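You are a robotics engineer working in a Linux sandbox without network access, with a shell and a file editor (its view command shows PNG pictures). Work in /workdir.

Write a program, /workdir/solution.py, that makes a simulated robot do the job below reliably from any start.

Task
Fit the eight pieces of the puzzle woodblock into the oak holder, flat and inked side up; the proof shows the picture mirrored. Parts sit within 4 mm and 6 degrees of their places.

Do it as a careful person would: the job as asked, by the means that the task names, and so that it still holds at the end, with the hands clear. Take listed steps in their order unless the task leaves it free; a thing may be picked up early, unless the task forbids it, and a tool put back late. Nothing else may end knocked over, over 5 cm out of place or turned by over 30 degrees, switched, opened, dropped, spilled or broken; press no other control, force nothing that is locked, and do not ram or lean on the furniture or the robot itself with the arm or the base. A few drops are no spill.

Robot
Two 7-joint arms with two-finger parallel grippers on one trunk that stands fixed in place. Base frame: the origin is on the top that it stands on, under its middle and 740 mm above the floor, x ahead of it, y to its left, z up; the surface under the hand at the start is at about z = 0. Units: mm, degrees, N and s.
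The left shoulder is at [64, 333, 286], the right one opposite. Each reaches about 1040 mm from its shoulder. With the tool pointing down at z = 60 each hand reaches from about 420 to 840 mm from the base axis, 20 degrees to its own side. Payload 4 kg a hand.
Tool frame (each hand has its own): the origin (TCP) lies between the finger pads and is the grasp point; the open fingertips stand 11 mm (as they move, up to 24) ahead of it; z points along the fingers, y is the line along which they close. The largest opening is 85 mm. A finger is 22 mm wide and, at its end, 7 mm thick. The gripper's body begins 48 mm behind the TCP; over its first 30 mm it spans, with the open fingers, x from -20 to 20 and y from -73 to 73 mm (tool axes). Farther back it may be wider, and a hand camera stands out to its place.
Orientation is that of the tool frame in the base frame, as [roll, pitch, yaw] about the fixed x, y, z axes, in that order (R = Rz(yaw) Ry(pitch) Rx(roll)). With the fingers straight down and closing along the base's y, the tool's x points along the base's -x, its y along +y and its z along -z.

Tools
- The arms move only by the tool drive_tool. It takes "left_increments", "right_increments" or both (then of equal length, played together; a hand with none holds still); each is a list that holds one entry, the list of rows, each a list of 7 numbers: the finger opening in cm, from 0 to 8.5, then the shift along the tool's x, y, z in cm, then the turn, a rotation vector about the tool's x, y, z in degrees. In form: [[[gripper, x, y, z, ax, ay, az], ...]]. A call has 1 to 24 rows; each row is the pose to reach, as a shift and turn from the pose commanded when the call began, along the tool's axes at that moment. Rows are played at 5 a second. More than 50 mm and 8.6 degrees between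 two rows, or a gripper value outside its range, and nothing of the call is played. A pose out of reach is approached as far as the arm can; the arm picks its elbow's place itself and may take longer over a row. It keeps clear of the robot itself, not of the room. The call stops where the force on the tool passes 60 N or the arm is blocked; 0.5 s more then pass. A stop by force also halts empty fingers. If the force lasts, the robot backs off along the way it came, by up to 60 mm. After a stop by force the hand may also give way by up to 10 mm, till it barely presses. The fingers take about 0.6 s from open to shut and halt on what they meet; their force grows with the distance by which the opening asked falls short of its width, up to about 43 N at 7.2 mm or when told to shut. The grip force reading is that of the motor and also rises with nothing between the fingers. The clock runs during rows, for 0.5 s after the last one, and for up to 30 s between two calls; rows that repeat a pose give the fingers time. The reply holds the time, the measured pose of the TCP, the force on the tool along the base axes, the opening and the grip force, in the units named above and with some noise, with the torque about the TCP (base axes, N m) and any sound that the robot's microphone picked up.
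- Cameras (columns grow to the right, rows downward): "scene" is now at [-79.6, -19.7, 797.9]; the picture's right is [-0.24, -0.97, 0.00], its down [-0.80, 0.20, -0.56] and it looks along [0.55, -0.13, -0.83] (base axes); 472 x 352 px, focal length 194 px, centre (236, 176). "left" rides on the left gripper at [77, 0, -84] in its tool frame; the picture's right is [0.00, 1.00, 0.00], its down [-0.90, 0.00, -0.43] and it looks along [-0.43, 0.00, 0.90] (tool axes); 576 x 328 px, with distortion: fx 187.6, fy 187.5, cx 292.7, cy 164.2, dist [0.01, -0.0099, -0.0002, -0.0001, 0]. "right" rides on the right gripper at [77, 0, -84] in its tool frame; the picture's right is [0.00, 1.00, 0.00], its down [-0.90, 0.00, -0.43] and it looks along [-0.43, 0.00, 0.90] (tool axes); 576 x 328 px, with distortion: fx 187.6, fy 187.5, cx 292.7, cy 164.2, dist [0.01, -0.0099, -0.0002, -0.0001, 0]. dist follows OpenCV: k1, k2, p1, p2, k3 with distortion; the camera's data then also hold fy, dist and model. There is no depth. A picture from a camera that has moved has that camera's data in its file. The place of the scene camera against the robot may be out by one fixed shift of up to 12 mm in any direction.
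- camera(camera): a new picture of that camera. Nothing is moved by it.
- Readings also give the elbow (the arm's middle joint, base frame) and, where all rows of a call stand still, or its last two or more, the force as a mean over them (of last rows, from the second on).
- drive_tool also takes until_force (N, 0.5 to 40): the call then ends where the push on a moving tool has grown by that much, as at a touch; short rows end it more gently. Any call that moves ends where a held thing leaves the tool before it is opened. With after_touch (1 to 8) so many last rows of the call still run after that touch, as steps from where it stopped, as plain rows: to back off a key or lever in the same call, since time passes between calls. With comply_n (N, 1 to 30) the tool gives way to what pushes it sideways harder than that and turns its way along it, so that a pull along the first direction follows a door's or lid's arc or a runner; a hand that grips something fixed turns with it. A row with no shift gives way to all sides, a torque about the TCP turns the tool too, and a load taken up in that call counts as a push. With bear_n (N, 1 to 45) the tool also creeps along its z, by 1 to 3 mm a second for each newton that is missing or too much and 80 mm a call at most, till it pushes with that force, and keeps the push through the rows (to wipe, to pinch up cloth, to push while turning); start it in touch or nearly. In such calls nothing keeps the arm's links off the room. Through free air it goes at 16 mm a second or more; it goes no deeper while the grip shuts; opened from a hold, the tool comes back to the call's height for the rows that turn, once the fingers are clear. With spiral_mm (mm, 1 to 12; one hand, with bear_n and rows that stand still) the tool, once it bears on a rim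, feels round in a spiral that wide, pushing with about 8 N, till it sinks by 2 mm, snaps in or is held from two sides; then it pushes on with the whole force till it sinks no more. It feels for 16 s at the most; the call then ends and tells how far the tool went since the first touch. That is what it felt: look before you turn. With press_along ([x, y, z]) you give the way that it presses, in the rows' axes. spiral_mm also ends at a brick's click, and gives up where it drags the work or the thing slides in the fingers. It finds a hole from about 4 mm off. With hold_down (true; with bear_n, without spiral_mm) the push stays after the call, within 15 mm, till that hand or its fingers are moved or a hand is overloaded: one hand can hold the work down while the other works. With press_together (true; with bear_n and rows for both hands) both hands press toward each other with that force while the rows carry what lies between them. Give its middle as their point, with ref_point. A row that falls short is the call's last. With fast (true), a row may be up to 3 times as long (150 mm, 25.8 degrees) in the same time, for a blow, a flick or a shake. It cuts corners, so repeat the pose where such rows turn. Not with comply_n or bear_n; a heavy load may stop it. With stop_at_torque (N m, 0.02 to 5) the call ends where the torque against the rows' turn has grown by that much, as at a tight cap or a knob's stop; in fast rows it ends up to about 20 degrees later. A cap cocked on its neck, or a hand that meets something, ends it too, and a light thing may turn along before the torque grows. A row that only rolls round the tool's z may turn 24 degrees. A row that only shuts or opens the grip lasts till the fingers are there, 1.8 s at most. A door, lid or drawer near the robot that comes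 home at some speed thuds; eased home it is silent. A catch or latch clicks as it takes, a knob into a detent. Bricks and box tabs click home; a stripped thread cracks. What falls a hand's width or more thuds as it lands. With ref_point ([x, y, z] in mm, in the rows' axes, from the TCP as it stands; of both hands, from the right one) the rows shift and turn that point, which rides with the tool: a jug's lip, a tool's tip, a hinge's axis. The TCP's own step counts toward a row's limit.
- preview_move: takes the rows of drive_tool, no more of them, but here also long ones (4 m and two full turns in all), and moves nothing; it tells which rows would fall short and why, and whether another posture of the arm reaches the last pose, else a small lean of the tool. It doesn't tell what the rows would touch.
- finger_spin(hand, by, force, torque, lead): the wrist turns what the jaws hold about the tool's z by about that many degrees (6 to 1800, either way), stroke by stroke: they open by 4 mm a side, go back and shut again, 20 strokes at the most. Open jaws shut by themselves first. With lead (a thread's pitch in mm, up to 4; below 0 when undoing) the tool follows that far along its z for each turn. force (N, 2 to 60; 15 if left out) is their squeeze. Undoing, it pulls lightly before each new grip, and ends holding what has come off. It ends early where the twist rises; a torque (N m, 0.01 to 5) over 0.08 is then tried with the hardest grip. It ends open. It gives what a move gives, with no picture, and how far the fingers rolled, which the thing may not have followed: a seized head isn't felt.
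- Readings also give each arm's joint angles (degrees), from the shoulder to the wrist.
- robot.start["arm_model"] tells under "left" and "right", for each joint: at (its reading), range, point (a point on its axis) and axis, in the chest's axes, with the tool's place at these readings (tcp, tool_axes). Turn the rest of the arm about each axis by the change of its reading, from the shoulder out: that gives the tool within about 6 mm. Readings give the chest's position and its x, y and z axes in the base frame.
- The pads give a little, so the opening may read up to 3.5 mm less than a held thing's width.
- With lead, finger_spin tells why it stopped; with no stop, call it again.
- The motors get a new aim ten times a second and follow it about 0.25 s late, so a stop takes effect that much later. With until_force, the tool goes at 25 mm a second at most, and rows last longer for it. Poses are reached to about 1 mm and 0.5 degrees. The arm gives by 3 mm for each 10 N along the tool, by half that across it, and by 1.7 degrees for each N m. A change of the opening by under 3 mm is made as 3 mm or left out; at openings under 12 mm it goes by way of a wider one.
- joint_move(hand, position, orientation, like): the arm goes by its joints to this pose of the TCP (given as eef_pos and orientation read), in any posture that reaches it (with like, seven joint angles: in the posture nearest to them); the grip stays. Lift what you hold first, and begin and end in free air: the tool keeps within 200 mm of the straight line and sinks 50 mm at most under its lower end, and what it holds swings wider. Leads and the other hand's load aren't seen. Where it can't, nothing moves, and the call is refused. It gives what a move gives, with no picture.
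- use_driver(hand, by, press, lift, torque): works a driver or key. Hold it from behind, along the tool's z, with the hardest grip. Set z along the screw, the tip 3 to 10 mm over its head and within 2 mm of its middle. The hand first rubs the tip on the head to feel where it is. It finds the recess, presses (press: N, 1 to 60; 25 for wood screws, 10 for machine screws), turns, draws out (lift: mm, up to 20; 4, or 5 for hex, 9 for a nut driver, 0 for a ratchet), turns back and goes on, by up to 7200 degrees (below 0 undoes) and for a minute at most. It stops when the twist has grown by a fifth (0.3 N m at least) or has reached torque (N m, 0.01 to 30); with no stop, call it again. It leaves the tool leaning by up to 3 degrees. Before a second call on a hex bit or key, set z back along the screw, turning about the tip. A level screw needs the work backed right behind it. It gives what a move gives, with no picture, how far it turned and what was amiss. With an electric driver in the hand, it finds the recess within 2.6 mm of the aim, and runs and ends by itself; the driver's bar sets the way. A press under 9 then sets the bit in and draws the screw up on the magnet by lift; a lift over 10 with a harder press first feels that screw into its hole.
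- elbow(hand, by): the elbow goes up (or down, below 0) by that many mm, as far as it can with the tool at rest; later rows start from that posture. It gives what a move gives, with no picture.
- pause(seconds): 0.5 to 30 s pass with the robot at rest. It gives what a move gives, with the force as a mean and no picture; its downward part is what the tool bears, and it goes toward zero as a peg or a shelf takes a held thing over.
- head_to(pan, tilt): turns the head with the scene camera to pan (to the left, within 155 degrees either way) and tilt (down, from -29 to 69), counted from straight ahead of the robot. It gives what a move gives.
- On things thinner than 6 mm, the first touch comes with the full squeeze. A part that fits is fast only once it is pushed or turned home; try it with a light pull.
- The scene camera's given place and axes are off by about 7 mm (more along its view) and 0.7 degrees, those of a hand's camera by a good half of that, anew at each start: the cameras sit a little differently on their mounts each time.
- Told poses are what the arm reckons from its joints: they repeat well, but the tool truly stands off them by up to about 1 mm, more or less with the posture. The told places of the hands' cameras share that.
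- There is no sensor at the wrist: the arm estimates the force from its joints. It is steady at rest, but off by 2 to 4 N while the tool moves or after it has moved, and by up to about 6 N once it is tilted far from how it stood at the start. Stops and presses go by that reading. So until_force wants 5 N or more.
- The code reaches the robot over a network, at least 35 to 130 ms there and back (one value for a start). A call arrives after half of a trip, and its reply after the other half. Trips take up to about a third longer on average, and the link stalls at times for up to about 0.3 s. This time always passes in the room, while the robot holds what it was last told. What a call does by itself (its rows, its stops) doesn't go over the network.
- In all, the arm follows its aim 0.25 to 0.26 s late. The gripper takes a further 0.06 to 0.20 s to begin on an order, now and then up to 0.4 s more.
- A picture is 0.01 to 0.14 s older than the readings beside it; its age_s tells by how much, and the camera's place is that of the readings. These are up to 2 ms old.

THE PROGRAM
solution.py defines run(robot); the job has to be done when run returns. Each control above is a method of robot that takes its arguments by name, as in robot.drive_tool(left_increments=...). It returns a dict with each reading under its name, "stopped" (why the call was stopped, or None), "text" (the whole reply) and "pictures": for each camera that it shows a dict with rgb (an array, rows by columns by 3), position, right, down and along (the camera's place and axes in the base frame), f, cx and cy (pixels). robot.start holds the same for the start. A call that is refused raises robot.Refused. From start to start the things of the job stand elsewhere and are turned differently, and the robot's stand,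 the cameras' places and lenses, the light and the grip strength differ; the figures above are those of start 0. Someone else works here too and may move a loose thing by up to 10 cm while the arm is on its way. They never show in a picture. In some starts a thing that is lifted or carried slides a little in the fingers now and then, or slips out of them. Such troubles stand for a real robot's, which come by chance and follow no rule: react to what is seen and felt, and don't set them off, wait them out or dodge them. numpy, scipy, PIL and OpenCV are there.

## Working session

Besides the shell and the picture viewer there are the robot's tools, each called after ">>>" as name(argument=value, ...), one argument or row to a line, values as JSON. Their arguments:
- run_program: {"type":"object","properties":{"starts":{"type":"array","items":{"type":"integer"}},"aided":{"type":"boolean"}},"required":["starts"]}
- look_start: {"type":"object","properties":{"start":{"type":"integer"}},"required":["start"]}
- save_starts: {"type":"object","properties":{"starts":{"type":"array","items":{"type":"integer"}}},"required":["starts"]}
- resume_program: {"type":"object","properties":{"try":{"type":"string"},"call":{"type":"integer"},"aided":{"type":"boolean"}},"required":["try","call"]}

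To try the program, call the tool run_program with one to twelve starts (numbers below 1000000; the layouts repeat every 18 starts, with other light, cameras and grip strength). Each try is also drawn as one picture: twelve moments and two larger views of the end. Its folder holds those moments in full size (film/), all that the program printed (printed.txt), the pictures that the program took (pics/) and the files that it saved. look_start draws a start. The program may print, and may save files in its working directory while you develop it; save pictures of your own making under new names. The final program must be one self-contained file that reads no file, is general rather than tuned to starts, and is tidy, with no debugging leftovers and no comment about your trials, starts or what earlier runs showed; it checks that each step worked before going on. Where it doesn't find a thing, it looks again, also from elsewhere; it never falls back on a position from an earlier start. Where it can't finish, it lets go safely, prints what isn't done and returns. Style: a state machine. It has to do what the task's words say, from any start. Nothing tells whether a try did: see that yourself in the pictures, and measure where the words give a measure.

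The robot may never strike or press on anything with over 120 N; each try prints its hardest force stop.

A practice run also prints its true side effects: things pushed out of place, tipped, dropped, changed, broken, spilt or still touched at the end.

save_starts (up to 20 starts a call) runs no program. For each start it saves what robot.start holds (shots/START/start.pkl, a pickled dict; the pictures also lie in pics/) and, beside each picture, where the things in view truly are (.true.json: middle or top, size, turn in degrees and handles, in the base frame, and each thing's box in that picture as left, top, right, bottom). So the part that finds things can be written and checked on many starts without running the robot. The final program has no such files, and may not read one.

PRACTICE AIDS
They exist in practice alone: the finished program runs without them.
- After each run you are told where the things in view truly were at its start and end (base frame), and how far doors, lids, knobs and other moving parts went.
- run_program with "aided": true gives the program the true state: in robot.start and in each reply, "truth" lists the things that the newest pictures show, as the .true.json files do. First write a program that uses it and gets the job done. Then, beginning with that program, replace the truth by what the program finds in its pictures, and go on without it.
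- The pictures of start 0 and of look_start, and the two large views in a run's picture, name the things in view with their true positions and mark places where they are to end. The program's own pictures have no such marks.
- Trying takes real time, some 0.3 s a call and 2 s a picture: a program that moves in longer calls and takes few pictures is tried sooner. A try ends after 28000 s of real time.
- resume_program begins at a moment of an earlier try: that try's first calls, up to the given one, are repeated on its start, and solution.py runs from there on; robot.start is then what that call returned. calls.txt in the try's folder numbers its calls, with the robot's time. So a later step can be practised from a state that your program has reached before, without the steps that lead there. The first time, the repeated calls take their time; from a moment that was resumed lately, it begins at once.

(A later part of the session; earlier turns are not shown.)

>>> run_program(
  starts=[3,0],
  aided=true,
)

```text
start 3: the program ran to its end; ended at 535 s after 433 calls; force stops 0; side effects: none; picture: runs/009_start3/film.png
truly, at the start (base frame, mm): orange woodblock piece middle [377.0, 373.0, 18.0], turned -104.0 degrees; yellow woodblock piece middle [350.0, 212.0, 18.0], turned -143.0 degrees; pink woodblock piece middle [416.0, -191.0, 18.0], turned -82.0 degrees; green woodblock piece middle [278.0, 350.0, 18.0], turned -140.0 degrees; purple woodblock piece middle [479.0, -289.0, 18.0], turned 11.0 degrees; teal woodblock piece middle [459.0, 259.0, 18.0], turned -90.0 degrees; blue woodblock piece middle [213.0, -302.0, 16.0], turned -15.0 degrees; red woodblock piece middle [340.0, -372.0, 18.0], turned -10.0 degrees; woodblock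 proof middle [600.0, -90.0, 120.0], turned -90.0 degrees; woodblock work board middle [360.0, 10.0, 5.0], turned -90.0 degrees; oak block holder middle [340.0, 10.0, 16.0], turned -90.0 degrees
truly, at the end (base frame, mm): orange woodblock piece middle [362.0, 5.0, 23.0], turned -88.0 degrees; yellow woodblock piece middle [382.0, 58.0, 23.0], turned -90.0 degrees; pink woodblock piece middle [379.0, -29.0, 23.0], turned -90.0 degrees; green woodblock piece middle [354.0, 53.0, 23.0], turned -90.0 degrees; purple woodblock piece middle [348.0, -37.0, 23.0], turned -90.0 degrees; teal woodblock piece middle [467.0, 150.0, 18.0], turned -90.0 degrees; blue woodblock piece middle [292.0, -22.0, 23.0], turned -90.0 degrees; red woodblock piece middle [295.0, 55.0, 23.0], turned -90.0 degrees; paint jar lid middle [688.0, 781.0, 160.0], turned 24.0 degrees; paint pail lid middle [778.0, 507.0, 171.0], turned 12.0 degrees; paint jar middle [688.0, 781.0, 125.0], turned 24.0 degrees
truly, parts that move: titanium white pail handle turns from -126 (shut) to 126 (open) degrees: 126 at the start, 126 to 126 on the way, 126 at the end
z 44.8
#390 t=482 CHOOSE teal left
#390 t=482 FIND teal left
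#390 t=482 PICK teal left
      #390 best_grasp cost 0.1 left lean 0 roll 0 w 23.7 at [-2.    1.42] fits True twist -66
      #392 observe teal(469.7 141.8 27.0 yaw -90.7 tilt 0.0)
      #394 feel left 0.0 z 45.0
      #398 see_held vs plan [ 0.99  0.18 -0.33] [-0.05 -0.07 -0.15] open 23.6
#398 t=490 CARRY teal left
#399 t=493 INSERT teal left
      #400 see_held vs plan [ 1.04  0.42 -0.31] [-0.06 -0.08 -0.34] open 23.6
      #400 see_over_holder at [-0.83  0.3  -0.33] entry [-0.02 -0.83 -0.13] clear -1.00 of 0.06 bottom 42.7..42.9 holder (340.3 10.0 23.0 yaw -90.2 tilt 0.0)
INSERT teal: the pocket is too tight
#400 t=493 RECOVER teal left
#403 t=494 SET_ASIDE teal left
      #405 see_held vs plan [ 0.91  0.48 -0.34] [-0.05 -0.06 -0.25] open 23.6
      #406 stop: stopped in row 11 (left hand): the force on the tool changed by as much as was asked; the 
      #406 feel left 11.5 z 45.4
#409 t=504 CHOOSE teal left
#409 t=504 FIND teal left
#409 t=504 PICK teal left
      #409 best_grasp cost 0.1 left lean 0 roll 0 w 23.7 at [-2.    1.42] fits True twist -65
      #411 observe teal(469.4 141.6 27.0 yaw -90.7 tilt 0.0)
      #413 feel left 0.0 z 44.4
      #417 see_held vs plan [ 0.95 -0.2   0.17] [ 0.05 -0.15 -0.39] open 23.6
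#417 t=512 CARRY teal left
#418 t=514 INSERT teal left
      #419 see_held vs plan [1.09 0.45 0.2 ] [ 0.03 -0.16 -0.51] open 23.6
      #419 see_over_holder at [-1.    0.16 -0.38] entry [-0.   -0.82 -0.09] clear -0.86 of 0.05 bottom 42.6..42.7 holder (340.3 10.0 23.0 yaw -90.3 tilt 0.0)
INSERT teal: the pocket is too tight
#419 t=514 RECOVER teal left
#422 t=516 SET_ASIDE teal left
      #424 see_held vs plan [1.16 0.07 0.15] [ 0.05 -0.16 -0.47] open 23.6
      #425 stop: stopped in row 11 (left hand): the force on the tool changed by as much as was asked; the 
      #425 feel left 10.6 z 44.8
#428 t=526 CHOOSE teal left
#428 t=526 INSPECT None left
      #432 in_place red True (-0.3 -0.1 0.2 yaw 0.2 tilt 0.2) z 32.0..32.3
      #432 in_place blue True (0.3 -0.3 -0.0 yaw -0.2 tilt 0.1) z 31.9..32.1
      #432 in_place pink True (0.2 0.5 0.7 yaw 0.0 tilt 0.3) z 32.5..33.0
      #432 in_place yellow True (-0.6 0.7 0.8 yaw 0.3 tilt 1.5) z 31.7..33.8
      #432 in_place green True (0.6 -0.6 0.8 yaw -0.1 tilt 0.2) z 32.6..32.8
      #432 in_place purple True (0.3 -2.0 0.5 yaw 0.2 tilt 0.5) z 32.3..32.7
#432 t=531 CHOOSE None left
#432 t=531 FINISH None left
Not fitted: orange, teal

start 0: the program ran to its end; ended at 582 s after 518 calls; force stops 0; side effects: none; picture: runs/009_start0/film.png
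truly, at the start (base frame, mm): orange woodblock piece middle [261.0, 15.0, 9.0], turned 14.0 degrees; yellow woodblock piece middle [351.0, -79.0, 18.0], turned 115.0 degrees; pink woodblock piece middle [702.0, -367.0, 18.0], turned 62.0 degrees; green woodblock piece middle [264.0, -146.0, 18.0], turned -67.0 degrees; purple woodblock piece middle [634.0, -554.0, 18.0], turned 77.0 degrees; teal woodblock piece middle [424.0, -58.0, 18.0], turned -45.0 degrees; blue woodblock piece middle [554.0, -507.0, 18.0], turned 42.0 degrees; red woodblock piece middle [780.0, -538.0, 18.0], turned -124.0 degrees; oak block holder middle [516.0, -318.0, 16.0], turned -45.0 degrees; woodblock work board middle [530.0, -304.0, 5.0], turned -45.0 degrees; paint pail lid middle [474.0, 343.0, 171.0], turned 57.0 degrees; titanium white pail handle middle [517.0, 315.0, 105.0], turned to 126.0 degrees (shut -126.0, open 126.0); paint pail middle [474.0, 343.0, 88.0], turned 57.0 degrees
truly, at the end (base frame, mm): orange woodblock piece middle [534.0, -307.0, 23.0], turned -42.0 degrees; yellow woodblock piece middle [512.0, -255.0, 23.0], turned -45.0 degrees; pink woodblock piece middle [571.0, -319.0, 23.0], turned -45.0 degrees; green woodblock piece middle [496.0, -279.0, 23.0], turned -51.0 degrees; purple woodblock piece middle [554.0, -346.0, 23.0], turned -44.0 degrees; teal woodblock piece middle [505.0, -141.0, 18.0], turned -45.0 degrees; blue woodblock piece middle [504.0, -375.0, 23.0], turned -45.0 degrees; red woodblock piece middle [781.0, -538.0, 18.0], turned -124.0 degrees; paint jar lid middle [321.0, 530.0, 160.0], turned 69.0 degrees; paint jar middle [321.0, 530.0, 125.0], turned 69.0 degrees; paint jar lid middle [217.0, 473.0, 160.0], turned 69.0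 degrees; paint jar lid middle [419.0, 592.0, 77.0], turned 60.0 degrees; paint jar lid middle [322.0, 530.0, 77.0], turned 60.0 degrees; paint pail lid middle [474.0, 343.0, 171.0], turned 57.0 degrees; paint jar middle [217.0, 473.0, 125.0], turned 69.0 degrees; paint jar middle [419.0, 592.0, 42.0], turned 60.0 degrees
truly, parts that move: titanium white pail handle turns from -126 (shut) to 126 (open) degrees: 126 at the start, 126 to 126 on the way, 126 at the end
 #475 best_grasp cost 0.1 right lean 0 roll 0 w 23.7 at [-2.    1.42] fits True twist -68
      #477 best_fit orange n1 r5 merit 0.00 
      #477 observe green(485.5 -276.1 31.6 yaw -51.1 tilt 0.1) teal(512.6 -145.6 27.0 yaw -45.7 tilt 0.0)
      #479 feel left 0.0 z 44.6
      #483 see_held vs plan [0.68 0.5  0.58] [-0.33  0.27 -0.09] open 23.6
#483 t=540 CARRY teal right
#484 t=543 INSERT teal right
      #485 see_held vs plan [0.67 0.36 0.57] [-0.34  0.07 -0.04] open 23.6
      #485 see_over_holder at [-0.78 -1.13 -0.24] entry [-2.18 -2.91  1.96] clear -5.19 of -3.50 bottom 43.2..43.9 holder (516.2 -317.2 23.0 yaw -45.0 tilt 0.0)
INSERT teal: the pocket is too tight
#485 t=543 RECOVER teal right
#488 t=544 SET_ASIDE teal right
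      #490 see_held vs plan [0.95 0.02 0.57] [-0.33  0.25 -0.06] open 23.6
      #491 stop: stopped in row 11 (right hand): the force on the tool changed by as much as was asked; the
      #491 feel left 10.5 z 44.5
#494 t=554 CHOOSE teal right
#494 t=554 FIND teal right
#494 t=554 PICK teal right
      #494 best_grasp cost 0.1 right lean 0 roll 0 w 23.7 at [-2.    1.42] fits True twist -67
      #496 best_fit orange n1 r5 merit 0.56 (534.2 -304.9 32.1 yaw -42.1 tilt 6.4)
      #496 observe green(486.1 -276.1 31.4 yaw -51.3 tilt 0.1) teal(513.2 -146.5 27.0 yaw -45.3 tilt 0.0)
      #498 feel left 0.0 z 44.3
      #502 see_held vs plan [0.18 0.05 0.35] [ 0.07  0.47 -0.07] open 23.6
#502 t=561 CARRY teal right
#503 t=563 INSERT teal right
      #504 see_held vs plan [-0.07  0.05  0.37] [ 0.05  0.33 -0.07] open 23.6
      #504 see_over_holder at [-0.55 -0.2  -0.25] entry [-1.62 -2.81  1.75] clear -5.53 of -3.32 bottom 43.1..43.6 holder (516.1 -317.3 23.0 yaw -45.0 tilt 0.0)
INSERT teal: the pocket is too tight
#504 t=563 RECOVER teal right
#507 t=565 SET_ASIDE teal right
      #509 see_held vs plan [0.3  0.2  0.35] [ 0.07  0.43 -0.06] open 23.6
      #510 stop: stopped in row 12 (right hand): the force on the tool changed by as much as was asked; the
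      #510 feel left 10.8 z 44.7
#513 t=574 CHOOSE teal right
#513 t=574 INSPECT None right
      #517 in_place blue True (-0.4 -0.3 0.4 yaw -0.2 tilt 0.4) z 32.2..32.6
      #517 in_place pink True (0.5 0.3 0.7 yaw 0.1 tilt 0.7) z 32.1..33.2
      #517 in_place yellow True (0.2 0.7 0.8 yaw 0.3 tilt 0.5) z 32.4..33.1
      #517 in_place purple True (-0.2 -2.8 0.7 yaw 1.0 tilt 0.2) z 32.6..32.9
#517 t=579 CHOOSE None right
#517 t=579 FINISH None right
Not fitted: red, orange, green, teal
```

```bash
cd /workdir; ls; wc -l src/*; cat src/00_head.py src/10_geometry.py src/20_vision.py
```

```text
assemble.py
assembly0.pkl
assembly1.pkl
assembly2.pkl
build.sh
colours.py
core.py
dev.py
export.py
gaps.py
holder.py
lib0.py
load8.py
pics
regul.py
replay.py
runs
shapes.pkl
shapes.py
shapes2.py
sheet.py
shots
solution.py
src
start0
sub.py
t_bias.py
t_plan.py
t_scene.py
truths.py
v
vis0.py
   38 src/00_head.py
   38 src/05_outlines.py
  149 src/10_geometry.py
  249 src/20_vision.py
   71 src/30_scene.py
  157 src/40_arm.py
  169 src/50_plan.py
  153 src/60_track.py
  479 src/70_job.py
   61 src/90_dev.py
 1564 total
"""Fits the eight pieces of the puzzle woodblock into the oak holder.

The head camera finds the holder, the work board, the proof and, roughly, the pieces. The hand
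cameras fit the known outlines to the edges in their pictures, which gives each piece's pose on
the board, in the fingers and in the holder. Pieces go in with the most room there is and are
then slid outward against their neighbours, so that the last one has all the slack to itself.
"""

import itertools
import math
from enum import Enum, auto

import cv2
import numpy as np
from scipy import ndimage, optimize
from scipy.spatial.transform import Rotation

# Heights above the table and sizes, in mm.
BOARD_Z, FLOOR_Z, RIM_Z, THICKNESS = 9.0, 14.0, 23.0, 18.0
SEATED_Z = FLOOR_Z + THICKNESS
HOLDER_SIZE, OPENING_SIZE = (216, 166), (181, 131)
MATCH_STEP = 2.5
EDGE_SWELL = 0.5

# Hue, its spread, least and most saturation, least brightness.
COLOURS = {
    "yellow": (52, 10, 0.45, 1.01, 0.3),
    "orange": (20, 7, 0.62, 1.01, 0.35),
    "red": (2, 11, 0.47, 1.01, 0.2),
    "pink": (342, 14, 0.2, 0.47, 0.35),
    "purple": (270, 22, 0.25, 1.01, 0.15),
    "blue": (225, 14, 0.38, 1.01, 0.15),
    "teal": (181, 15, 0.35, 1.01, 0.2),
    "green": (122, 25, 0.25, 1.01, 0.15),
    "oak": (33, 6, 0.46, 0.85, 0.25),
    "wood": (33, 14, 0.15, 0.46, 0.3),
}



# ---------------------------------------------------------------- geometry

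def rigid(shift=(0, 0, 0), turn=(0, 0, 0)):
    """A 4x4 pose from a shift (mm) and a rotation vector (degrees)."""
    pose = np.eye(4)
    pose[:3, :3] = cv2.Rodrigues(np.radians(np.array(turn, float)))[0]
    pose[:3, 3] = shift
    return pose


def level(x, y, z, yaw):
    return rigid((x, y, z), (0, 0, yaw))


def inverse(pose):
    return np.linalg.inv(pose)


def carry_points(pose, points):
    return np.asarray(points, float) @ pose[:3, :3].T + pose[:3, 3]


def turn_of(matrix):
    return Rotation.from_matrix(matrix[:3, :3]).as_rotvec(degrees=True)


def yaw_of(pose):
    return math.degrees(math.atan2(pose[1, 0] - pose[0, 1], pose[0, 0] + pose[1, 1]))


def tilt_of(pose):
    return math.degrees(math.acos(min(1.0, pose[2, 2])))


def levelled(pose, height=None):
    return level(pose[0, 3], pose[1, 3], pose[2, 3] if height is None else height, yaw_of(pose))


def raised(pose, by):
    return rigid((0, 0, by)) @ pose


def wrap(angle):
    return (angle + 180) % 360 - 180


def solid(points, z=0.0):
    return np.column_stack([points, np.full(len(points), z)])


def rectangle(width, height):
    return np.array([(-1, -1), (1, -1), (1, 1), (-1, 1)]) * (width / 2, height / 2)


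def resample(polygon, step):
    ring = np.vstack([polygon, polygon[:1]])
    along = np.r_[0, np.cumsum(np.linalg.norm(np.diff(ring, axis=0), axis=1))]
    at = np.linspace(0, along[-1], int(along[-1] / step), endpoint=False)
    return np.column_stack([np.interp(at, along, ring[:, 0]), np.interp(at, along, ring[:, 1])])


class Shape:
    """A flat-topped thing. Its frame lies in the middle of its top face, with z up."""

    GRID, REACH = 0.25, 125

    def __init__(self, colour, outline, thickness, hole=None):
        moments = cv2.moments(np.float32(outline))
        self.colour, self.thickness, self.hollow = colour, thickness, hole is not None
        self.home = np.array([moments["m10"], moments["m01"]]) / moments["m00"]
        self.outline = np.array(outline, float) - self.home
        self.radius = np.linalg.norm(self.outline, axis=1).max()
        rings = [(self.outline, thickness)]
        if self.hollow:
            rings.append((hole[::-1] - self.home, RIM_Z - FLOOR_Z))

        points, normals, walls, smooth = [], [], [], []
        for ring, wall in rings:
            samples = resample(ring, 2.5 if self.hollow else 1.5)
            before, after = samples - np.roll(samples, 1, 0), np.roll(samples, -1, 0) - samples
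            tangent = (before + after) / np.linalg.norm(before + after, axis=1)[:, None]
            points.append(samples)
            normals.append(np.column_stack([tangent[:, 1], -tangent[:, 0]]))
            walls.append(np.full(len(samples), float(wall)))
            smooth.append((np.roll(tangent, 1, 0) * np.roll(tangent, -1, 0)).sum(1) > 0.9)
        self.points, self.normals = solid(np.vstack(points)), solid(np.vstack(normals))
        self.walls, self.smooth = np.concatenate(walls), np.concatenate(smooth)

        size = int(2 * self.REACH / self.GRID) + 1
        filled = np.zeros((size, size), np.uint8)
        cv2.fillPoly(filled, [np.int32(np.round((ring + self.REACH) / self.GRID * 16)) for ring, _ in rings],
                     255, cv2.LINE_8, 4)
        outside = cv2.distanceTransform(255 - filled, cv2.DIST_L2, cv2.DIST_MASK_PRECISE)
        within = cv2.distanceTransform(filled, cv2.DIST_L2, cv2.DIST_MASK_PRECISE)
        self.field = (outside - np.maximum(within - 1, 0)) * self.GRID
        self.area = np.count_nonzero(filled) * self.GRID ** 2
        grid = np.mgrid[-110:110:4, -110:110:4].reshape(2, -1).T
        self.interior = solid(grid[self.distance(grid) < -4])
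        self.stencils = None

    def distance(self, points):
        """Signed distance of points (own frame, seen from above) from the outline; negative inside."""
        flat = np.asarray(points, float)[..., :2]
        near = np.clip(flat, -self.REACH, self.REACH)
        cells = (near + self.REACH) / self.GRID
        found = ndimage.map_coordinates(self.field, [cells[..., 1], cells[..., 0]], order=1, mode="nearest")
        return found + np.linalg.norm(flat - near, axis=-1)

    def templates(self):
        """(yaw, stencil) pairs: positive on the shape, negative in a band round it."""
        if self.stencils is None:
            half = math.ceil((self.radius + 8) / MATCH_STEP)
            axis = np.arange(-half, half + 1) * MATCH_STEP
            grid = solid(np.stack(np.meshgrid(axis, axis), -1).reshape(-1, 2))
            self.stencils = []
            for yaw in range(0, 180 if self.hollow else 360, 5 if self.hollow else 10):
                distance = self.distance(carry_points(level(0, 0, 0, -yaw), grid)).reshape(len(axis), -1)
                on, off = distance < 0, (distance > 0) & (distance < 8)
                self.stencils.append((yaw, np.float32(on / on.sum() - off / off.sum()) / 2))
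        return self.stencils


class Body:
    """A shape at a pose in the base frame."""

    def __init__(self, shape, pose):
        self.shape, self.pose = shape, pose

    @property
    def place(self):
        return self.pose[:3, 3]

    def distance(self, points):
        return self.shape.distance(carry_points(inverse(self.pose), points))

    def top_at(self, points):
        """Height of the top face's plane over or under these points."""
        normal = self.pose[:3, 2]
        return self.place[2] - (np.asarray(points)[..., :2] - self.place[:2]) @ normal[:2] / normal[2]

    def rim(self):
        return carry_points(self.pose, self.shape.points)


def tip_ahead(opening):
    """How far the fingertips stand ahead of the TCP at this opening."""
    return float(np.interp(opening, (0, 25, 35, 45, 55, 65, 75, 85), (24, 23.9, 23.1, 21.8, 19.9, 17.5, 14.6, 11)))


# ------------------------------------------------------------------ vision

class Lens:
    """What is learnt about one camera: its colour cast and how it sits on its mount."""

    def __init__(self, rgb):
        pixels = cv2.resize(rgb, None, fx=0.25, fy=0.25, interpolation=cv2.INTER_AREA).reshape(-1, 3) + 1.0
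        pixels = pixels[(pixels.min(1) > 50) & (pixels.max(1) < 250)]
        tints, cast = np.log(pixels[:, [0, 2]] / pixels[:, 1:2]), np.zeros(2)
        for width in (0.12, 0.08, 0.05, 0.04, 0.04):
            weight = np.exp(-((tints - cast) ** 2).sum(1) / (2 * width ** 2))
            cast = weight @ tints / (weight.sum() + 1e-9)
        self.white = np.float32(np.exp([cast[0], 0, cast[1]]))
        self.pose = np.eye(4)
        self.calibrated = False


class View:
    """One picture with its camera. `pose` is this picture's own small deviation from the told place."""

    def __init__(self, picture, lens, tool=None, opening=85.0):
        self.lens, self.tool, self.opening, self.pose = lens, tool, opening, np.eye(4)
        self.rgb = np.float32(picture["rgb"]) / lens.white
        self.hsv = cv2.cvtColor(cv2.GaussianBlur(self.rgb, (0, 0), 0.6) / 255, cv2.COLOR_RGB2HSV)
        self.told = rigid(picture["position"])
        axes = np.column_stack([picture["right"], picture["down"], picture["along"]])
        self.told[:3, :3] = Rotation.from_matrix(axes).as_matrix()
        self.focal = np.array([picture["f"], picture.get("fy", picture["f"])], float)
        self.centre = np.array([picture["cx"], picture["cy"]], float)
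        self.warp = np.array(picture.get("dist", np.zeros(5)), float)
        self.masks = {}

    def camera(self):
        return self.told @ self.lens.pose @ self.pose

    def bend(self, flat):
        k1, k2, p1, p2, k3 = self.warp
        x, y = flat[..., 0], flat[..., 1]
        r2 = x * x + y * y
        gain = 1 + r2 * (k1 + r2 * (k2 + r2 * k3))
        return np.stack([x * gain + 2 * p1 * x * y + p2 * (r2 + 2 * x * x),
                         y * gain + p1 * (r2 + 2 * y * y) + 2 * p2 * x * y], -1)

    def project(self, points):
        """Pixels of points in the base frame; what lies far out of view lands outside the picture."""
        local = carry_points(inverse(self.camera()), points)
        flat = local[..., :2] / np.maximum(local[..., 2:], 1e-3)
        spread = np.maximum(np.linalg.norm(flat, axis=-1, keepdims=True) / 2, 1)
        return self.bend(flat / spread) * self.focal + self.centre

    def ground(self, pixel, height):
        """Where a pixel's ray meets a level plane, or None."""
        bent = (np.array(pixel, float) - self.centre) / self.focal
        flat = bent.copy()
        for _ in range(4):
            flat += bent - self.bend(flat)
        camera = self.camera()
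        ray = camera[:3, :3] @ (*flat, 1)
        return camera[:3, 3] + ray * (height - camera[2, 3]) / ray[2] if ray[2] < -0.1 else None

    def mask(self, colour):
        if colour not in self.masks:
            hue, spread, dullest, purest, darkest = COLOURS[colour]
            h, s, v = np.moveaxis(self.hsv, -1, 0)
            self.masks[colour] = np.float32((np.abs(wrap(h - hue)) < spread) & (s > dullest) & (s < purest)
                                            & (v > darkest))
        return self.masks[colour]

    def clear(self, covers=()):
        """1 where the picture shows neither the gripper nor one of the covering bodies."""
        hidden = np.zeros(self.rgb.shape[:2], np.uint8)
        shapes = [carry_points(body.pose, solid(body.shape.outline, -depth))
                  for body in covers for depth in np.linspace(0, body.shape.thickness, 7)]
        if self.tool is not None:
            half, tip = self.opening / 2, tip_ahead(self.opening)
            inner = 0.73 * half
            finger = np.array([(half, tip - 2), (half + 7, tip - 2), (half + 7, tip - 11), (half + 12, tip - 11),
                               (half + 12, tip - 37), (half + 31, tip - 42), (half + 35, tip - 50), (85, -70),
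                               (0, -70), (0, -48), (min(inner, 22), -48), (inner, tip - 53), (inner, tip - 25)])
            for side in (1, -1):
                shapes.append(carry_points(self.tool, np.column_stack(
                    [np.full(len(finger), 11), side * finger[:, 0], finger[:, 1]])))
        for shape in shapes:
            cv2.fillPoly(hidden, [np.int32(np.round(self.project(shape)))], 1)
        margin = 7 if self.lens.calibrated else 21
        return np.float32(1 - cv2.dilate(hidden, cv2.getStructuringElement(cv2.MORPH_ELLIPSE, (margin, margin))))

    def evidence(self, colour):
        """+1 where this colour shows, -1 where another does, 0 where the gripper is in the way."""
        return (2 * self.mask(colour) - 1) * self.clear()

    def overhead(self, image, middle, half, height, step):
        """An image of this view, redrawn on a level square: rows along y, columns along x."""
        axis = np.arange(-math.ceil(half / step), math.ceil(half / step) + 1) * step
        x, y = np.meshgrid(middle[0] + axis, middle[1] + axis)
        return sample(image, self.project(np.stack([x, y, np.full_like(x, height)], -1)))


def sample(image, pixels):
    """Bilinear samples at an array (rows, columns, 2) of pixels; 0 outside the image."""
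    return cv2.remap(image, np.float32(pixels), None, cv2.INTER_LINEAR, borderValue=0)


class Edges:
    """Where a body's outline truly runs in a view, measured across the outline as it is now posed.

    With a reach (px) the edge is the step in the colour mask; without, it is taken from the
    blend of the colours on its two sides, to a fraction of a pixel.
    """

    def __init__(self, view, body, clear, reach=0):
        self.view, self.body, shape = view, body, body.shape
        pixels = view.project(body.rim())
        tangents = np.cross((0, 0, 1), shape.normals)
        along = view.project(carry_points(body.pose, shape.points + 0.2 * tangents)) - pixels
        spacing = np.linalg.norm(along, axis=1) + 1e-9
        across = np.column_stack([-along[:, 1], along[:, 0]]) / spacing[:, None]
        feet = view.project(carry_points(body.pose, shape.points - np.outer(shape.walls, (0, 0, 1))))
        wall = ((feet - pixels) * across).sum(1)

        def profile(image, offsets):
            return sample(image, pixels[:, None] + offsets[None, :, None] * across[:, None])

        visible = profile(clear, np.array([-3.0, 0, 3])).min(1) > 0.99
        if reach:
            offsets = np.arange(-reach - 3.0, reach + 3.1, 0.5)
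            step = ndimage.correlate1d(profile(view.mask(shape.colour), offsets), [1] * 6 + [0] + [-1] * 6, axis=1) / 6
            step = (step * (1 - 0.3 * np.abs(offsets) / reach) * (profile(clear, offsets) > 0.99))[:, 6:-6]
            shift, weight = offsets[6:-6][step.argmax(1)], np.float32(step.max(1) > 0.4)
            self.usable = visible
        else:
            colours = profile(view.rgb, np.arange(-2.75, 2.8, 0.5))
            inner, outer = colours[:, :2].mean(1), colours[:, -2:].mean(1)
            shade = outer / (np.linalg.norm(outer, axis=1, keepdims=True) + 1e-6)
            axis = inner - outer - (0.7 if shape.hollow else 0.88) * ((inner - outer) * shade).sum(1, keepdims=True) * shade
            axis /= np.linalg.norm(axis, axis=1, keepdims=True) + 1e-6
            contrast = ((inner - outer) * axis).sum(1) + 1e-6
            share = ((colours - outer[:, None]) * axis[:, None]).sum(2) / contrast[:, None]
            shift = np.clip(share[:, 2:-2], -0.15, 1.15).sum(1) * 0.5 - 2
            ragged = np.abs(np.diff(np.clip(share, -0.1, 1.1), axis=1)).sum(1) - 1
            coloured = profile(view.mask(shape.colour), np.array([-3.0, -2.0])).mean(1) > 0.5
            self.usable = visible & shape.smooth
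            weight = (coloured & (ragged < 0.9)) * np.clip((contrast - 8) / 25, 0, 1)
            weight = weight * np.where((wall > 0.3) & (wall < 3.5), 0.3, 1)
        self.across, self.found = across, pixels + shift[:, None] * across
        self.shift, self.weight = shift, weight * self.usable * np.sqrt(np.minimum(spacing * 4, 1))

    def support(self):
        """Share of the outline in view that an edge in the picture bears out."""
        found = self.shift[self.weight > 0.02]
        swell = np.clip(np.median(found), -EDGE_SWELL, EDGE_SWELL) if len(found) else 0
        return float(np.exp(-((found - swell) / 0.9) ** 2).sum() / max(self.usable.sum(), 20))

    def equations(self):
        """Misfits (px) with their derivatives by the body's pose and by the camera's."""
        rim, camera = self.body.rim(), self.view.camera()
        misfit = ((self.view.project(rim) - self.found) * self.across).sum(1)
        local = carry_points(inverse(camera), rim)
        depth = np.maximum(local[:, 2:], 1)
        slope = np.column_stack([self.across, -(self.across * local[:, :2] / depth).sum(1)])
        slope *= self.view.focal[0] / depth
        pull = slope @ camera[:3, :3].T
        return (misfit, np.hstack([pull, np.radians(np.cross(rim - self.body.place, pull))]),
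                -np.hstack([slope, np.radians(np.cross(local, slope))]))


def adjust(pairs, doubts, reaches, covers=()):
    """Fits poses to the pictures by their edges; returns the last Edges of each pair.

    pairs: (view, body) to measure. doubts: for each body, lens or view that may change, the standard
    deviations of its present pose (3 shifts, 3 turns). reaches: the search widths of the rounds.
    Each outline may seem a little swollen or shrunk all round, as bright and dark things do.
    """
    slot = {item: slice(6 * i, 6 * i + 6) for i, item in enumerate(doubts)}
    stiffness = 1 / np.concatenate([np.array(doubt, float) for doubt in doubts.values()]) ** 2
    moved = np.zeros(len(stiffness))
    clear = [view.clear([c for c in covers if c is not body and c.place[2] > body.place[2] + 4])
             for view, body in pairs]
    for reach in reaches:
        measured = [Edges(view, body, free, reach) for (view, body), free in zip(pairs, clear)]
        noise = 0.5 + 0.4 * reach
        for _ in range(3):
            normal, gradient = np.diag(stiffness), stiffness * moved
            for edges in measured:
                misfit, by_body, by_camera = edges.equations()
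                jacobian = np.zeros((len(misfit), len(moved)))
                for item, part in ((edges.body, by_body), (edges.view, by_camera), (edges.view.lens, by_camera)):
                    if item in slot:
                        jacobian[:, slot[item]] = part
                weight = (edges.weight / noise) ** 2 / (1 + (misfit / (0.7 * noise)) ** 2)
                swell, total = weight @ jacobian, weight.sum() + 1 / EDGE_SWELL ** 2
                normal += jacobian.T @ (jacobian * weight[:, None]) - np.outer(swell, swell) / total
                gradient += jacobian.T @ (misfit * weight) - swell * (misfit @ weight) / total
            change = -np.linalg.solve(normal, gradient)
            moved += change
            for item, part in slot.items():
                shift, turn = change[part][:3], change[part][3:]
                if isinstance(item, Body):
                    item.pose = rigid(item.place + shift, turn) @ rigid(-item.place) @ item.pose
                else:
                    item.pose = item.pose @ rigid(shift, turn)
    return [Edges(view, body, free) for (view, body), free in zip(pairs, clear)]


def matches(view, shape, middle, half, height, count):
    """The best (score, pose) of a level shape within a square, with clearly different yaws."""
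    image = view.overhead(view.evidence(shape.colour), middle, half + shape.radius + 12, height, MATCH_STEP)
    found = []
    for yaw, stencil in shape.templates():
        scores = cv2.matchTemplate(image, stencil, cv2.TM_CCORR)
        _, score, _, cell = cv2.minMaxLoc(scores)
        shift = (np.array(cell) - (len(scores) - 1) / 2) * MATCH_STEP
        found.append((score, yaw, level(*(middle[:2] + shift), height, yaw)))
    best = []
    for score, yaw, pose in sorted(found, key=lambda entry: -entry[0]):
        if score > 0.25 and all(abs(wrap(yaw - yaw_of(other))) > 25 for _, other in best):
            best.append((score, pose))
    return [entry for entry in best[:count] if entry[0] > best[0][0] - 0.2]


def best_fit(view, shape, guesses, doubt, reaches, covers=()):
    """Fits the shape from each guessed pose; returns (merit, body) of the best, merit from 0 to 1."""
    best = (0.0, None)
    for guess in guesses:
        body = Body(shape, guess)
        edges, = adjust([(view, body)], {body: doubt}, reaches, covers)
        inside = view.project(carry_points(body.pose, shape.interior))[None]
        shown = sample(view.clear([c for c in covers if c.place[2] > body.place[2] + 4]), inside) > 0.99
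        filled = (sample(view.mask(shape.colour), inside) * shown).sum() / max(shown.sum(), 1)
        seen = edges.usable.sum() / shape.smooth.sum()
        merit = edges.support() * min(1.0, filled / 0.75) * min(1.0, seen / (0.2 if shape.hollow else 0.4))
        if merit > best[0]:
            best = (merit, body)
    return best


def blobs(view, shape, height):
    """Places of the patches of a shape's colour that are about its size."""
    count, _, stats, middles = cv2.connectedComponentsWithStats(np.uint8(view.mask(shape.colour)))
    places = []
    for i in range(1, count):
        corners = [view.ground(middles[i] + step, height) for step in ((0, 0), (1, 0), (0, 1))]
        if stats[i, cv2.CC_STAT_AREA] >= 12 and all(corner is not None for corner in corners):
            pixel = np.linalg.norm(np.cross(corners[1] - corners[0], corners[2] - corners[0]))
            if 0.2 < stats[i, cv2.CC_STAT_AREA] * pixel / shape.area < 3:
                places.append(corners[0])
    return places
```

```bash
cd /workdir; cat src/30_scene.py src/40_arm.py
```

```text
# ------------------------------------------------------------ the workplace

PIECES = {colour: Shape(colour, np.array([pair.split(",") for pair in text.split()], float) / 10, THICKNESS)
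          for colour, text in OUTLINES.items()}
HOLDER = Shape("oak", rectangle(*HOLDER_SIZE), RIM_Z - BOARD_Z, rectangle(*OPENING_SIZE))


class Proof:
    """The card that shows the picture mirrored and enlarged. It leans back along its y."""

    SCALE, LEAN, MIDDLE_Z, HALF_WIDTH, HEIGHT, DEPTH = 1.46, math.radians(30), 140, 160, 240, 110

    def __init__(self, pose):
        self.pose = pose

    @classmethod
    def on_card(cls, points):
        x, y = np.asarray(points, float).T
        return np.column_stack([x, y * math.sin(cls.LEAN), cls.MIDDLE_Z + y * math.cos(cls.LEAN)])

    @classmethod
    def find(cls, view, near):
        """Searches for the place where the card's colours fit the picture; None if they fit nowhere."""
        middle, yaw, score = near[:2], 0, 0
        for half, step, turns, count in ((450, 25, range(0, 360, 20), 4), (30, 5, range(-15, 16, 5), 16)):
            axis = np.arange(-half, half + 1, step)
            places = solid(middle + np.stack(np.meshgrid(axis, axis), -1).reshape(-1, 2))
            scores = np.zeros((len(turns), len(places)))
            for (i, turn), (colour, shape) in itertools.product(enumerate(turns), PIECES.items()):
                spots = shape.interior[np.linspace(0, len(shape.interior) - 1, count).astype(int), :2] + shape.home
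                spots = carry_points(level(0, 0, 0, yaw + turn), cls.on_card(spots * (-cls.SCALE, cls.SCALE)))
                scores[i] += sample(view.mask(colour), view.project(places[:, None] + spots)).mean(1) / len(PIECES)
            i, j = np.unravel_index(scores.argmax(), scores.shape)
            middle, yaw, score = places[j, :2], yaw + turns[i], scores[i, j]
        return cls(level(*middle, 0, yaw)) if score > 0.4 else None

    def corners(self):
        return carry_points(self.pose, self.on_card(rectangle(2 * self.HALF_WIDTH, 2 * self.DEPTH)))

    def distance(self, points):
        """How far points stay outside the card and its stand."""
        x, y, z = np.moveaxis(carry_points(inverse(self.pose), points), -1, 0)
        before = (z - self.MIDDLE_Z) * math.sin(self.LEAN) - y * math.cos(self.LEAN)
        return np.max([before, np.abs(x) - self.HALF_WIDTH, z - self.HEIGHT, y - self.DEPTH], axis=0)


class Board:
    """The work board: a rectangle of bare wood round the holder."""

    def __init__(self, view, holder):
        step, half = 5, 600
        wood = view.overhead(view.mask("wood"), holder.place, half, BOARD_Z, step)
        wood = cv2.morphologyEx(np.uint8(wood > 0.5), cv2.MORPH_OPEN, np.ones((5, 5), np.uint8))
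        cv2.circle(wood, (half // step, half // step), int(HOLDER.radius / step), 1, -1)
        labels = cv2.connectedComponents(wood)[1]
        cells = np.argwhere(labels == labels[half // step, half // step])[:, ::-1]
        points = cells * step - half
        points = points[np.linalg.norm(points, axis=1) > HOLDER.radius + step] + holder.place[:2]
        local = np.vstack([carry_points(inverse(holder.pose), solid(points))[:, :2], HOLDER.outline])
        low, high = np.percentile(local, (0.3, 99.7), axis=0)
        self.pose, self.half = levelled(holder.pose @ rigid((*(low + high) / 2, 0)), BOARD_Z), (high - low) / 2

    def distance(self, points):
        """How far points lie beyond the board's edge, seen from above; negative on it."""
        return (np.abs(carry_points(inverse(self.pose), points)[..., :2]) - self.half).max(-1)

    def grid(self, step, margin):
        x, y = (np.linspace(-half, half, 1 + round(2 * half / step)) for half in np.maximum(self.half - margin, 0))
        return carry_points(self.pose, solid(np.stack(np.meshgrid(x, y), -1).reshape(-1, 2)))


# ---------------------------------------------------------------- the arms

DOWN = rigid(turn=(180, 0, 0))
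PARK_Z, PARK_BEARINGS = 350, {"left": 35, "right": -25}


class Setback(Exception):
    """A step did not work out."""


def backed(tool, by):
    return tool @ rigid((0, 0, -by))


def hand_spheres(opening):
    """Spheres (x, y, z, radius) in the tool frame that cover fingers, gripper, camera and wrist."""
    half, tip = opening / 2 + 4, tip_ahead(opening)
    return np.array([(x, side * y, z, radius) for side in (1, -1) for x, y, z, radius in (
        (0, half, tip - 11, 11), (0, 55, -62, 22), (0, 0, -100, 42), (85, 25, -95, 27),
        (0, 0, -170, 46), (0, 0, -240, 46), (0, 0, -310, 50))])


class Arm:
    """One arm. `aim` is its commanded pose, `pose` the measured one."""

    UPPER, FORE, WRIST = 420.8, 314.4, 310.0
    NEAREST, FARTHEST, MOST_TWIST, BENDS = 250, 722, 160, (8, 112)

    def __init__(self, robot, name):
        self.robot, self.name = robot, name
        model = robot.start["arm_model"][name]
        self.shoulder = np.add(robot.start["chest position"], (*model["point"][0][:2], model["point"][1][2]))
        self.sense = np.sign(model["axis"][6][2])
        self.lens = Lens(robot.start["pictures"][name]["rgb"])
        self.note(robot.start)
        self.aim, self.grip = self.pose.copy(), 85.0

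    def note(self, reply):
        self.pose = rigid(reply[f"{self.name}_eef_pos"])
        self.pose[:3, :3] = Rotation.from_euler("xyz", reply[f"{self.name}_orientation"], degrees=True).as_matrix()
        self.opening = reply[f"{self.name}_opening"]
        self.twist = self.sense * reply[f"{self.name}_joint angles"][6]
        self.elbow_z = reply[f"{self.name}_elbow"][2]

    def look(self):
        return View(self.robot.camera(camera=self.name)["pictures"][self.name], self.lens, self.pose, self.opening)

    def polar(self, point):
        x, y = point[:2] - self.shoulder[:2]
        return math.hypot(x, y), math.degrees(math.atan2(y, x))

    def upright(self, radius, bearing, height, twist):
        """The pose with the fingers down; with no twist the camera points away from the shoulder."""
        return level(*self.shoulder[:2], height, bearing) @ level(radius, 0, 0, twist) @ DOWN

    def posture(self, tool):
        """Span from shoulder to wrist, bend and twist of the wrist, and height of the raised elbow."""
        wrist = tool[:3, 3] - self.WRIST * tool[:3, 2] - self.shoulder
        span, out = np.linalg.norm(wrist), math.hypot(*wrist[:2])
        corner = (span ** 2 + self.FORE ** 2 - self.UPPER ** 2) / (2 * span * self.FORE)
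        pitch = math.atan2(wrist[2], out) - math.acos(min(1.0, max(-1.0, corner)))
        x, y, z = np.array([*(wrist[:2] / out * math.cos(pitch)), math.sin(pitch)]) @ tool[:3, :3]
        elbow_z = self.shoulder[2] + wrist[2] - self.FORE * math.sin(pitch)
        return span, math.degrees(math.atan2(math.hypot(x, y), z)), math.degrees(math.atan2(y, x)), elbow_z

    def slack(self, tool):
        """How far a pose lies within the arm's limits, in mm or degrees; negative beyond them."""
        span, bend, twist, _ = self.posture(tool)
        return min(span - self.NEAREST, (self.FARTHEST - span) / 3, self.MOST_TWIST - abs(twist),
                   2 * (bend - self.BENDS[0]), self.BENDS[1] - bend)

    def within_reach(self, tool):
        """The pose, shifted toward the shoulder or away from it till it is in easy reach."""
        wrist = tool[:3, 3] - self.WRIST * tool[:3, 2] - self.shoulder
        out = math.hypot(*wrist[:2])
        wanted = np.clip(out, self.NEAREST + 20, math.sqrt((self.FARTHEST - 20) ** 2 - wrist[2] ** 2))
        return rigid((*(wrist[:2] * (wanted / out - 1)), 0)) @ tool

    def path(self, stops, step):
        """Row poses from the aim through the stops: straight, but round the shoulder and the wrist's stop."""
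        def describe(tool, twist):
            radius, bearing = self.polar(tool[:3, 3])
            heading = yaw_of(tool @ DOWN)
            lean = turn_of(DOWN @ level(0, 0, 0, -heading) @ tool)
            return np.array([radius, bearing, tool[2, 3], twist + wrap(heading - bearing - twist), *lean])

        def between(a, b, t):
            _, bearing, height, twist, *lean = a + t * (b - a)
            sweep = math.radians(abs(b[1] - a[1])) + 1e-6
            chord = a[0] * b[0] * math.sin(sweep) / (a[0] * math.sin(t * sweep) + b[0] * math.sin((1 - t) * sweep))
            return self.upright(max(chord, min(a[0], b[0], 300)), bearing, height, twist) @ rigid(turn=lean)

        marks = [describe(self.aim, self.twist)] + [describe(stop, self.posture(stop)[2]) for stop in stops]
        poses, times = [], np.linspace(0, 1, 25)
        for a, b in zip(marks, marks[1:]):
            dense = [between(a, b, t) for t in times]
            steps = [inverse(p) @ q for p, q in zip(dense, dense[1:])]
            effort = np.cumsum([0] + [max(np.linalg.norm(s[:3, 3]) / step, np.linalg.norm(turn_of(s)) / 7.5, 1e-6)
                                      for s in steps])
            rows = np.linspace(0, effort[-1], math.ceil(effort[-1]) + 1)[1:]
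            poses += [between(a, b, t) for t in np.interp(rows, effort, times)]
        return poses

    def drive(self, poses, **options):
        """Plays the poses as rows; returns why the arm stopped early, or None."""
        for first in range(0, len(poses), 23):
            part = poses[first:first + 23]
            rows = [[float(value) for value in (self.grip / 10, *shift[:3, 3] / 10, *turn_of(shift))]
                    for shift in inverse(self.aim) @ np.array(part)]
            reply = self.robot.drive_tool(**{f"{self.name}_increments": [rows]}, **options)
            self.note(reply)
            if reply["stopped"]:
                self.aim = self.pose.copy()
                return reply["stopped"]
            self.aim = part[-1]
        return None

    def follow(self, poses):
        stopped = self.drive(poses + poses[-1:])
        miss = inverse(self.aim) @ self.pose
        if stopped or np.linalg.norm(miss[:3, 3]) > 5 or np.linalg.norm(turn_of(miss)) > 3:
            self.aim = self.pose.copy()
            raise Setback(f"the {self.name} arm did not get there ({stopped or 'it fell short'})")

    def line(self, goal, step):
        shift = inverse(self.aim) @ goal
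        count = max(1, math.ceil(max(np.linalg.norm(shift[:3, 3]) / step, np.linalg.norm(turn_of(shift)) / 5)))
        return [self.aim @ rigid(shift[:3, 3] * t, turn_of(shift) * t) for t in np.arange(1, count + 1) / count]

    def move(self, goal, step=15):
        self.follow(self.line(goal, step))

    def feel(self, goal, force, step=4):
        """Moves in a line till something is touched; returns how many mm were left to go."""
        start = self.aim
        if not self.drive(self.line(goal, step), until_force=force):
            return 0.0
        way = goal[:3, 3] - start[:3, 3]
        left = float((goal[:3, 3] - self.pose[:3, 3]) @ way / (way @ way))
        stop = rigid(-left * way) @ goal
        if np.linalg.norm(stop[:3, 3] - self.pose[:3, 3]) < 2 and np.linalg.norm(turn_of(inverse(stop) @ self.pose)) < 1:
            self.aim = stop
        return left * float(np.linalg.norm(way))

    def set_grip(self, opening):
        self.grip = min(85.0, opening)
        self.drive([self.aim])

    def raise_elbow(self):
        sag = self.posture(self.aim)[3] - self.elbow_z
        if sag > 20:
            self.note(self.robot.elbow(hand=self.name, by=float(sag)))

    def park_pose(self):
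        return self.upright(400, PARK_BEARINGS[self.name], PARK_Z, 0)
```

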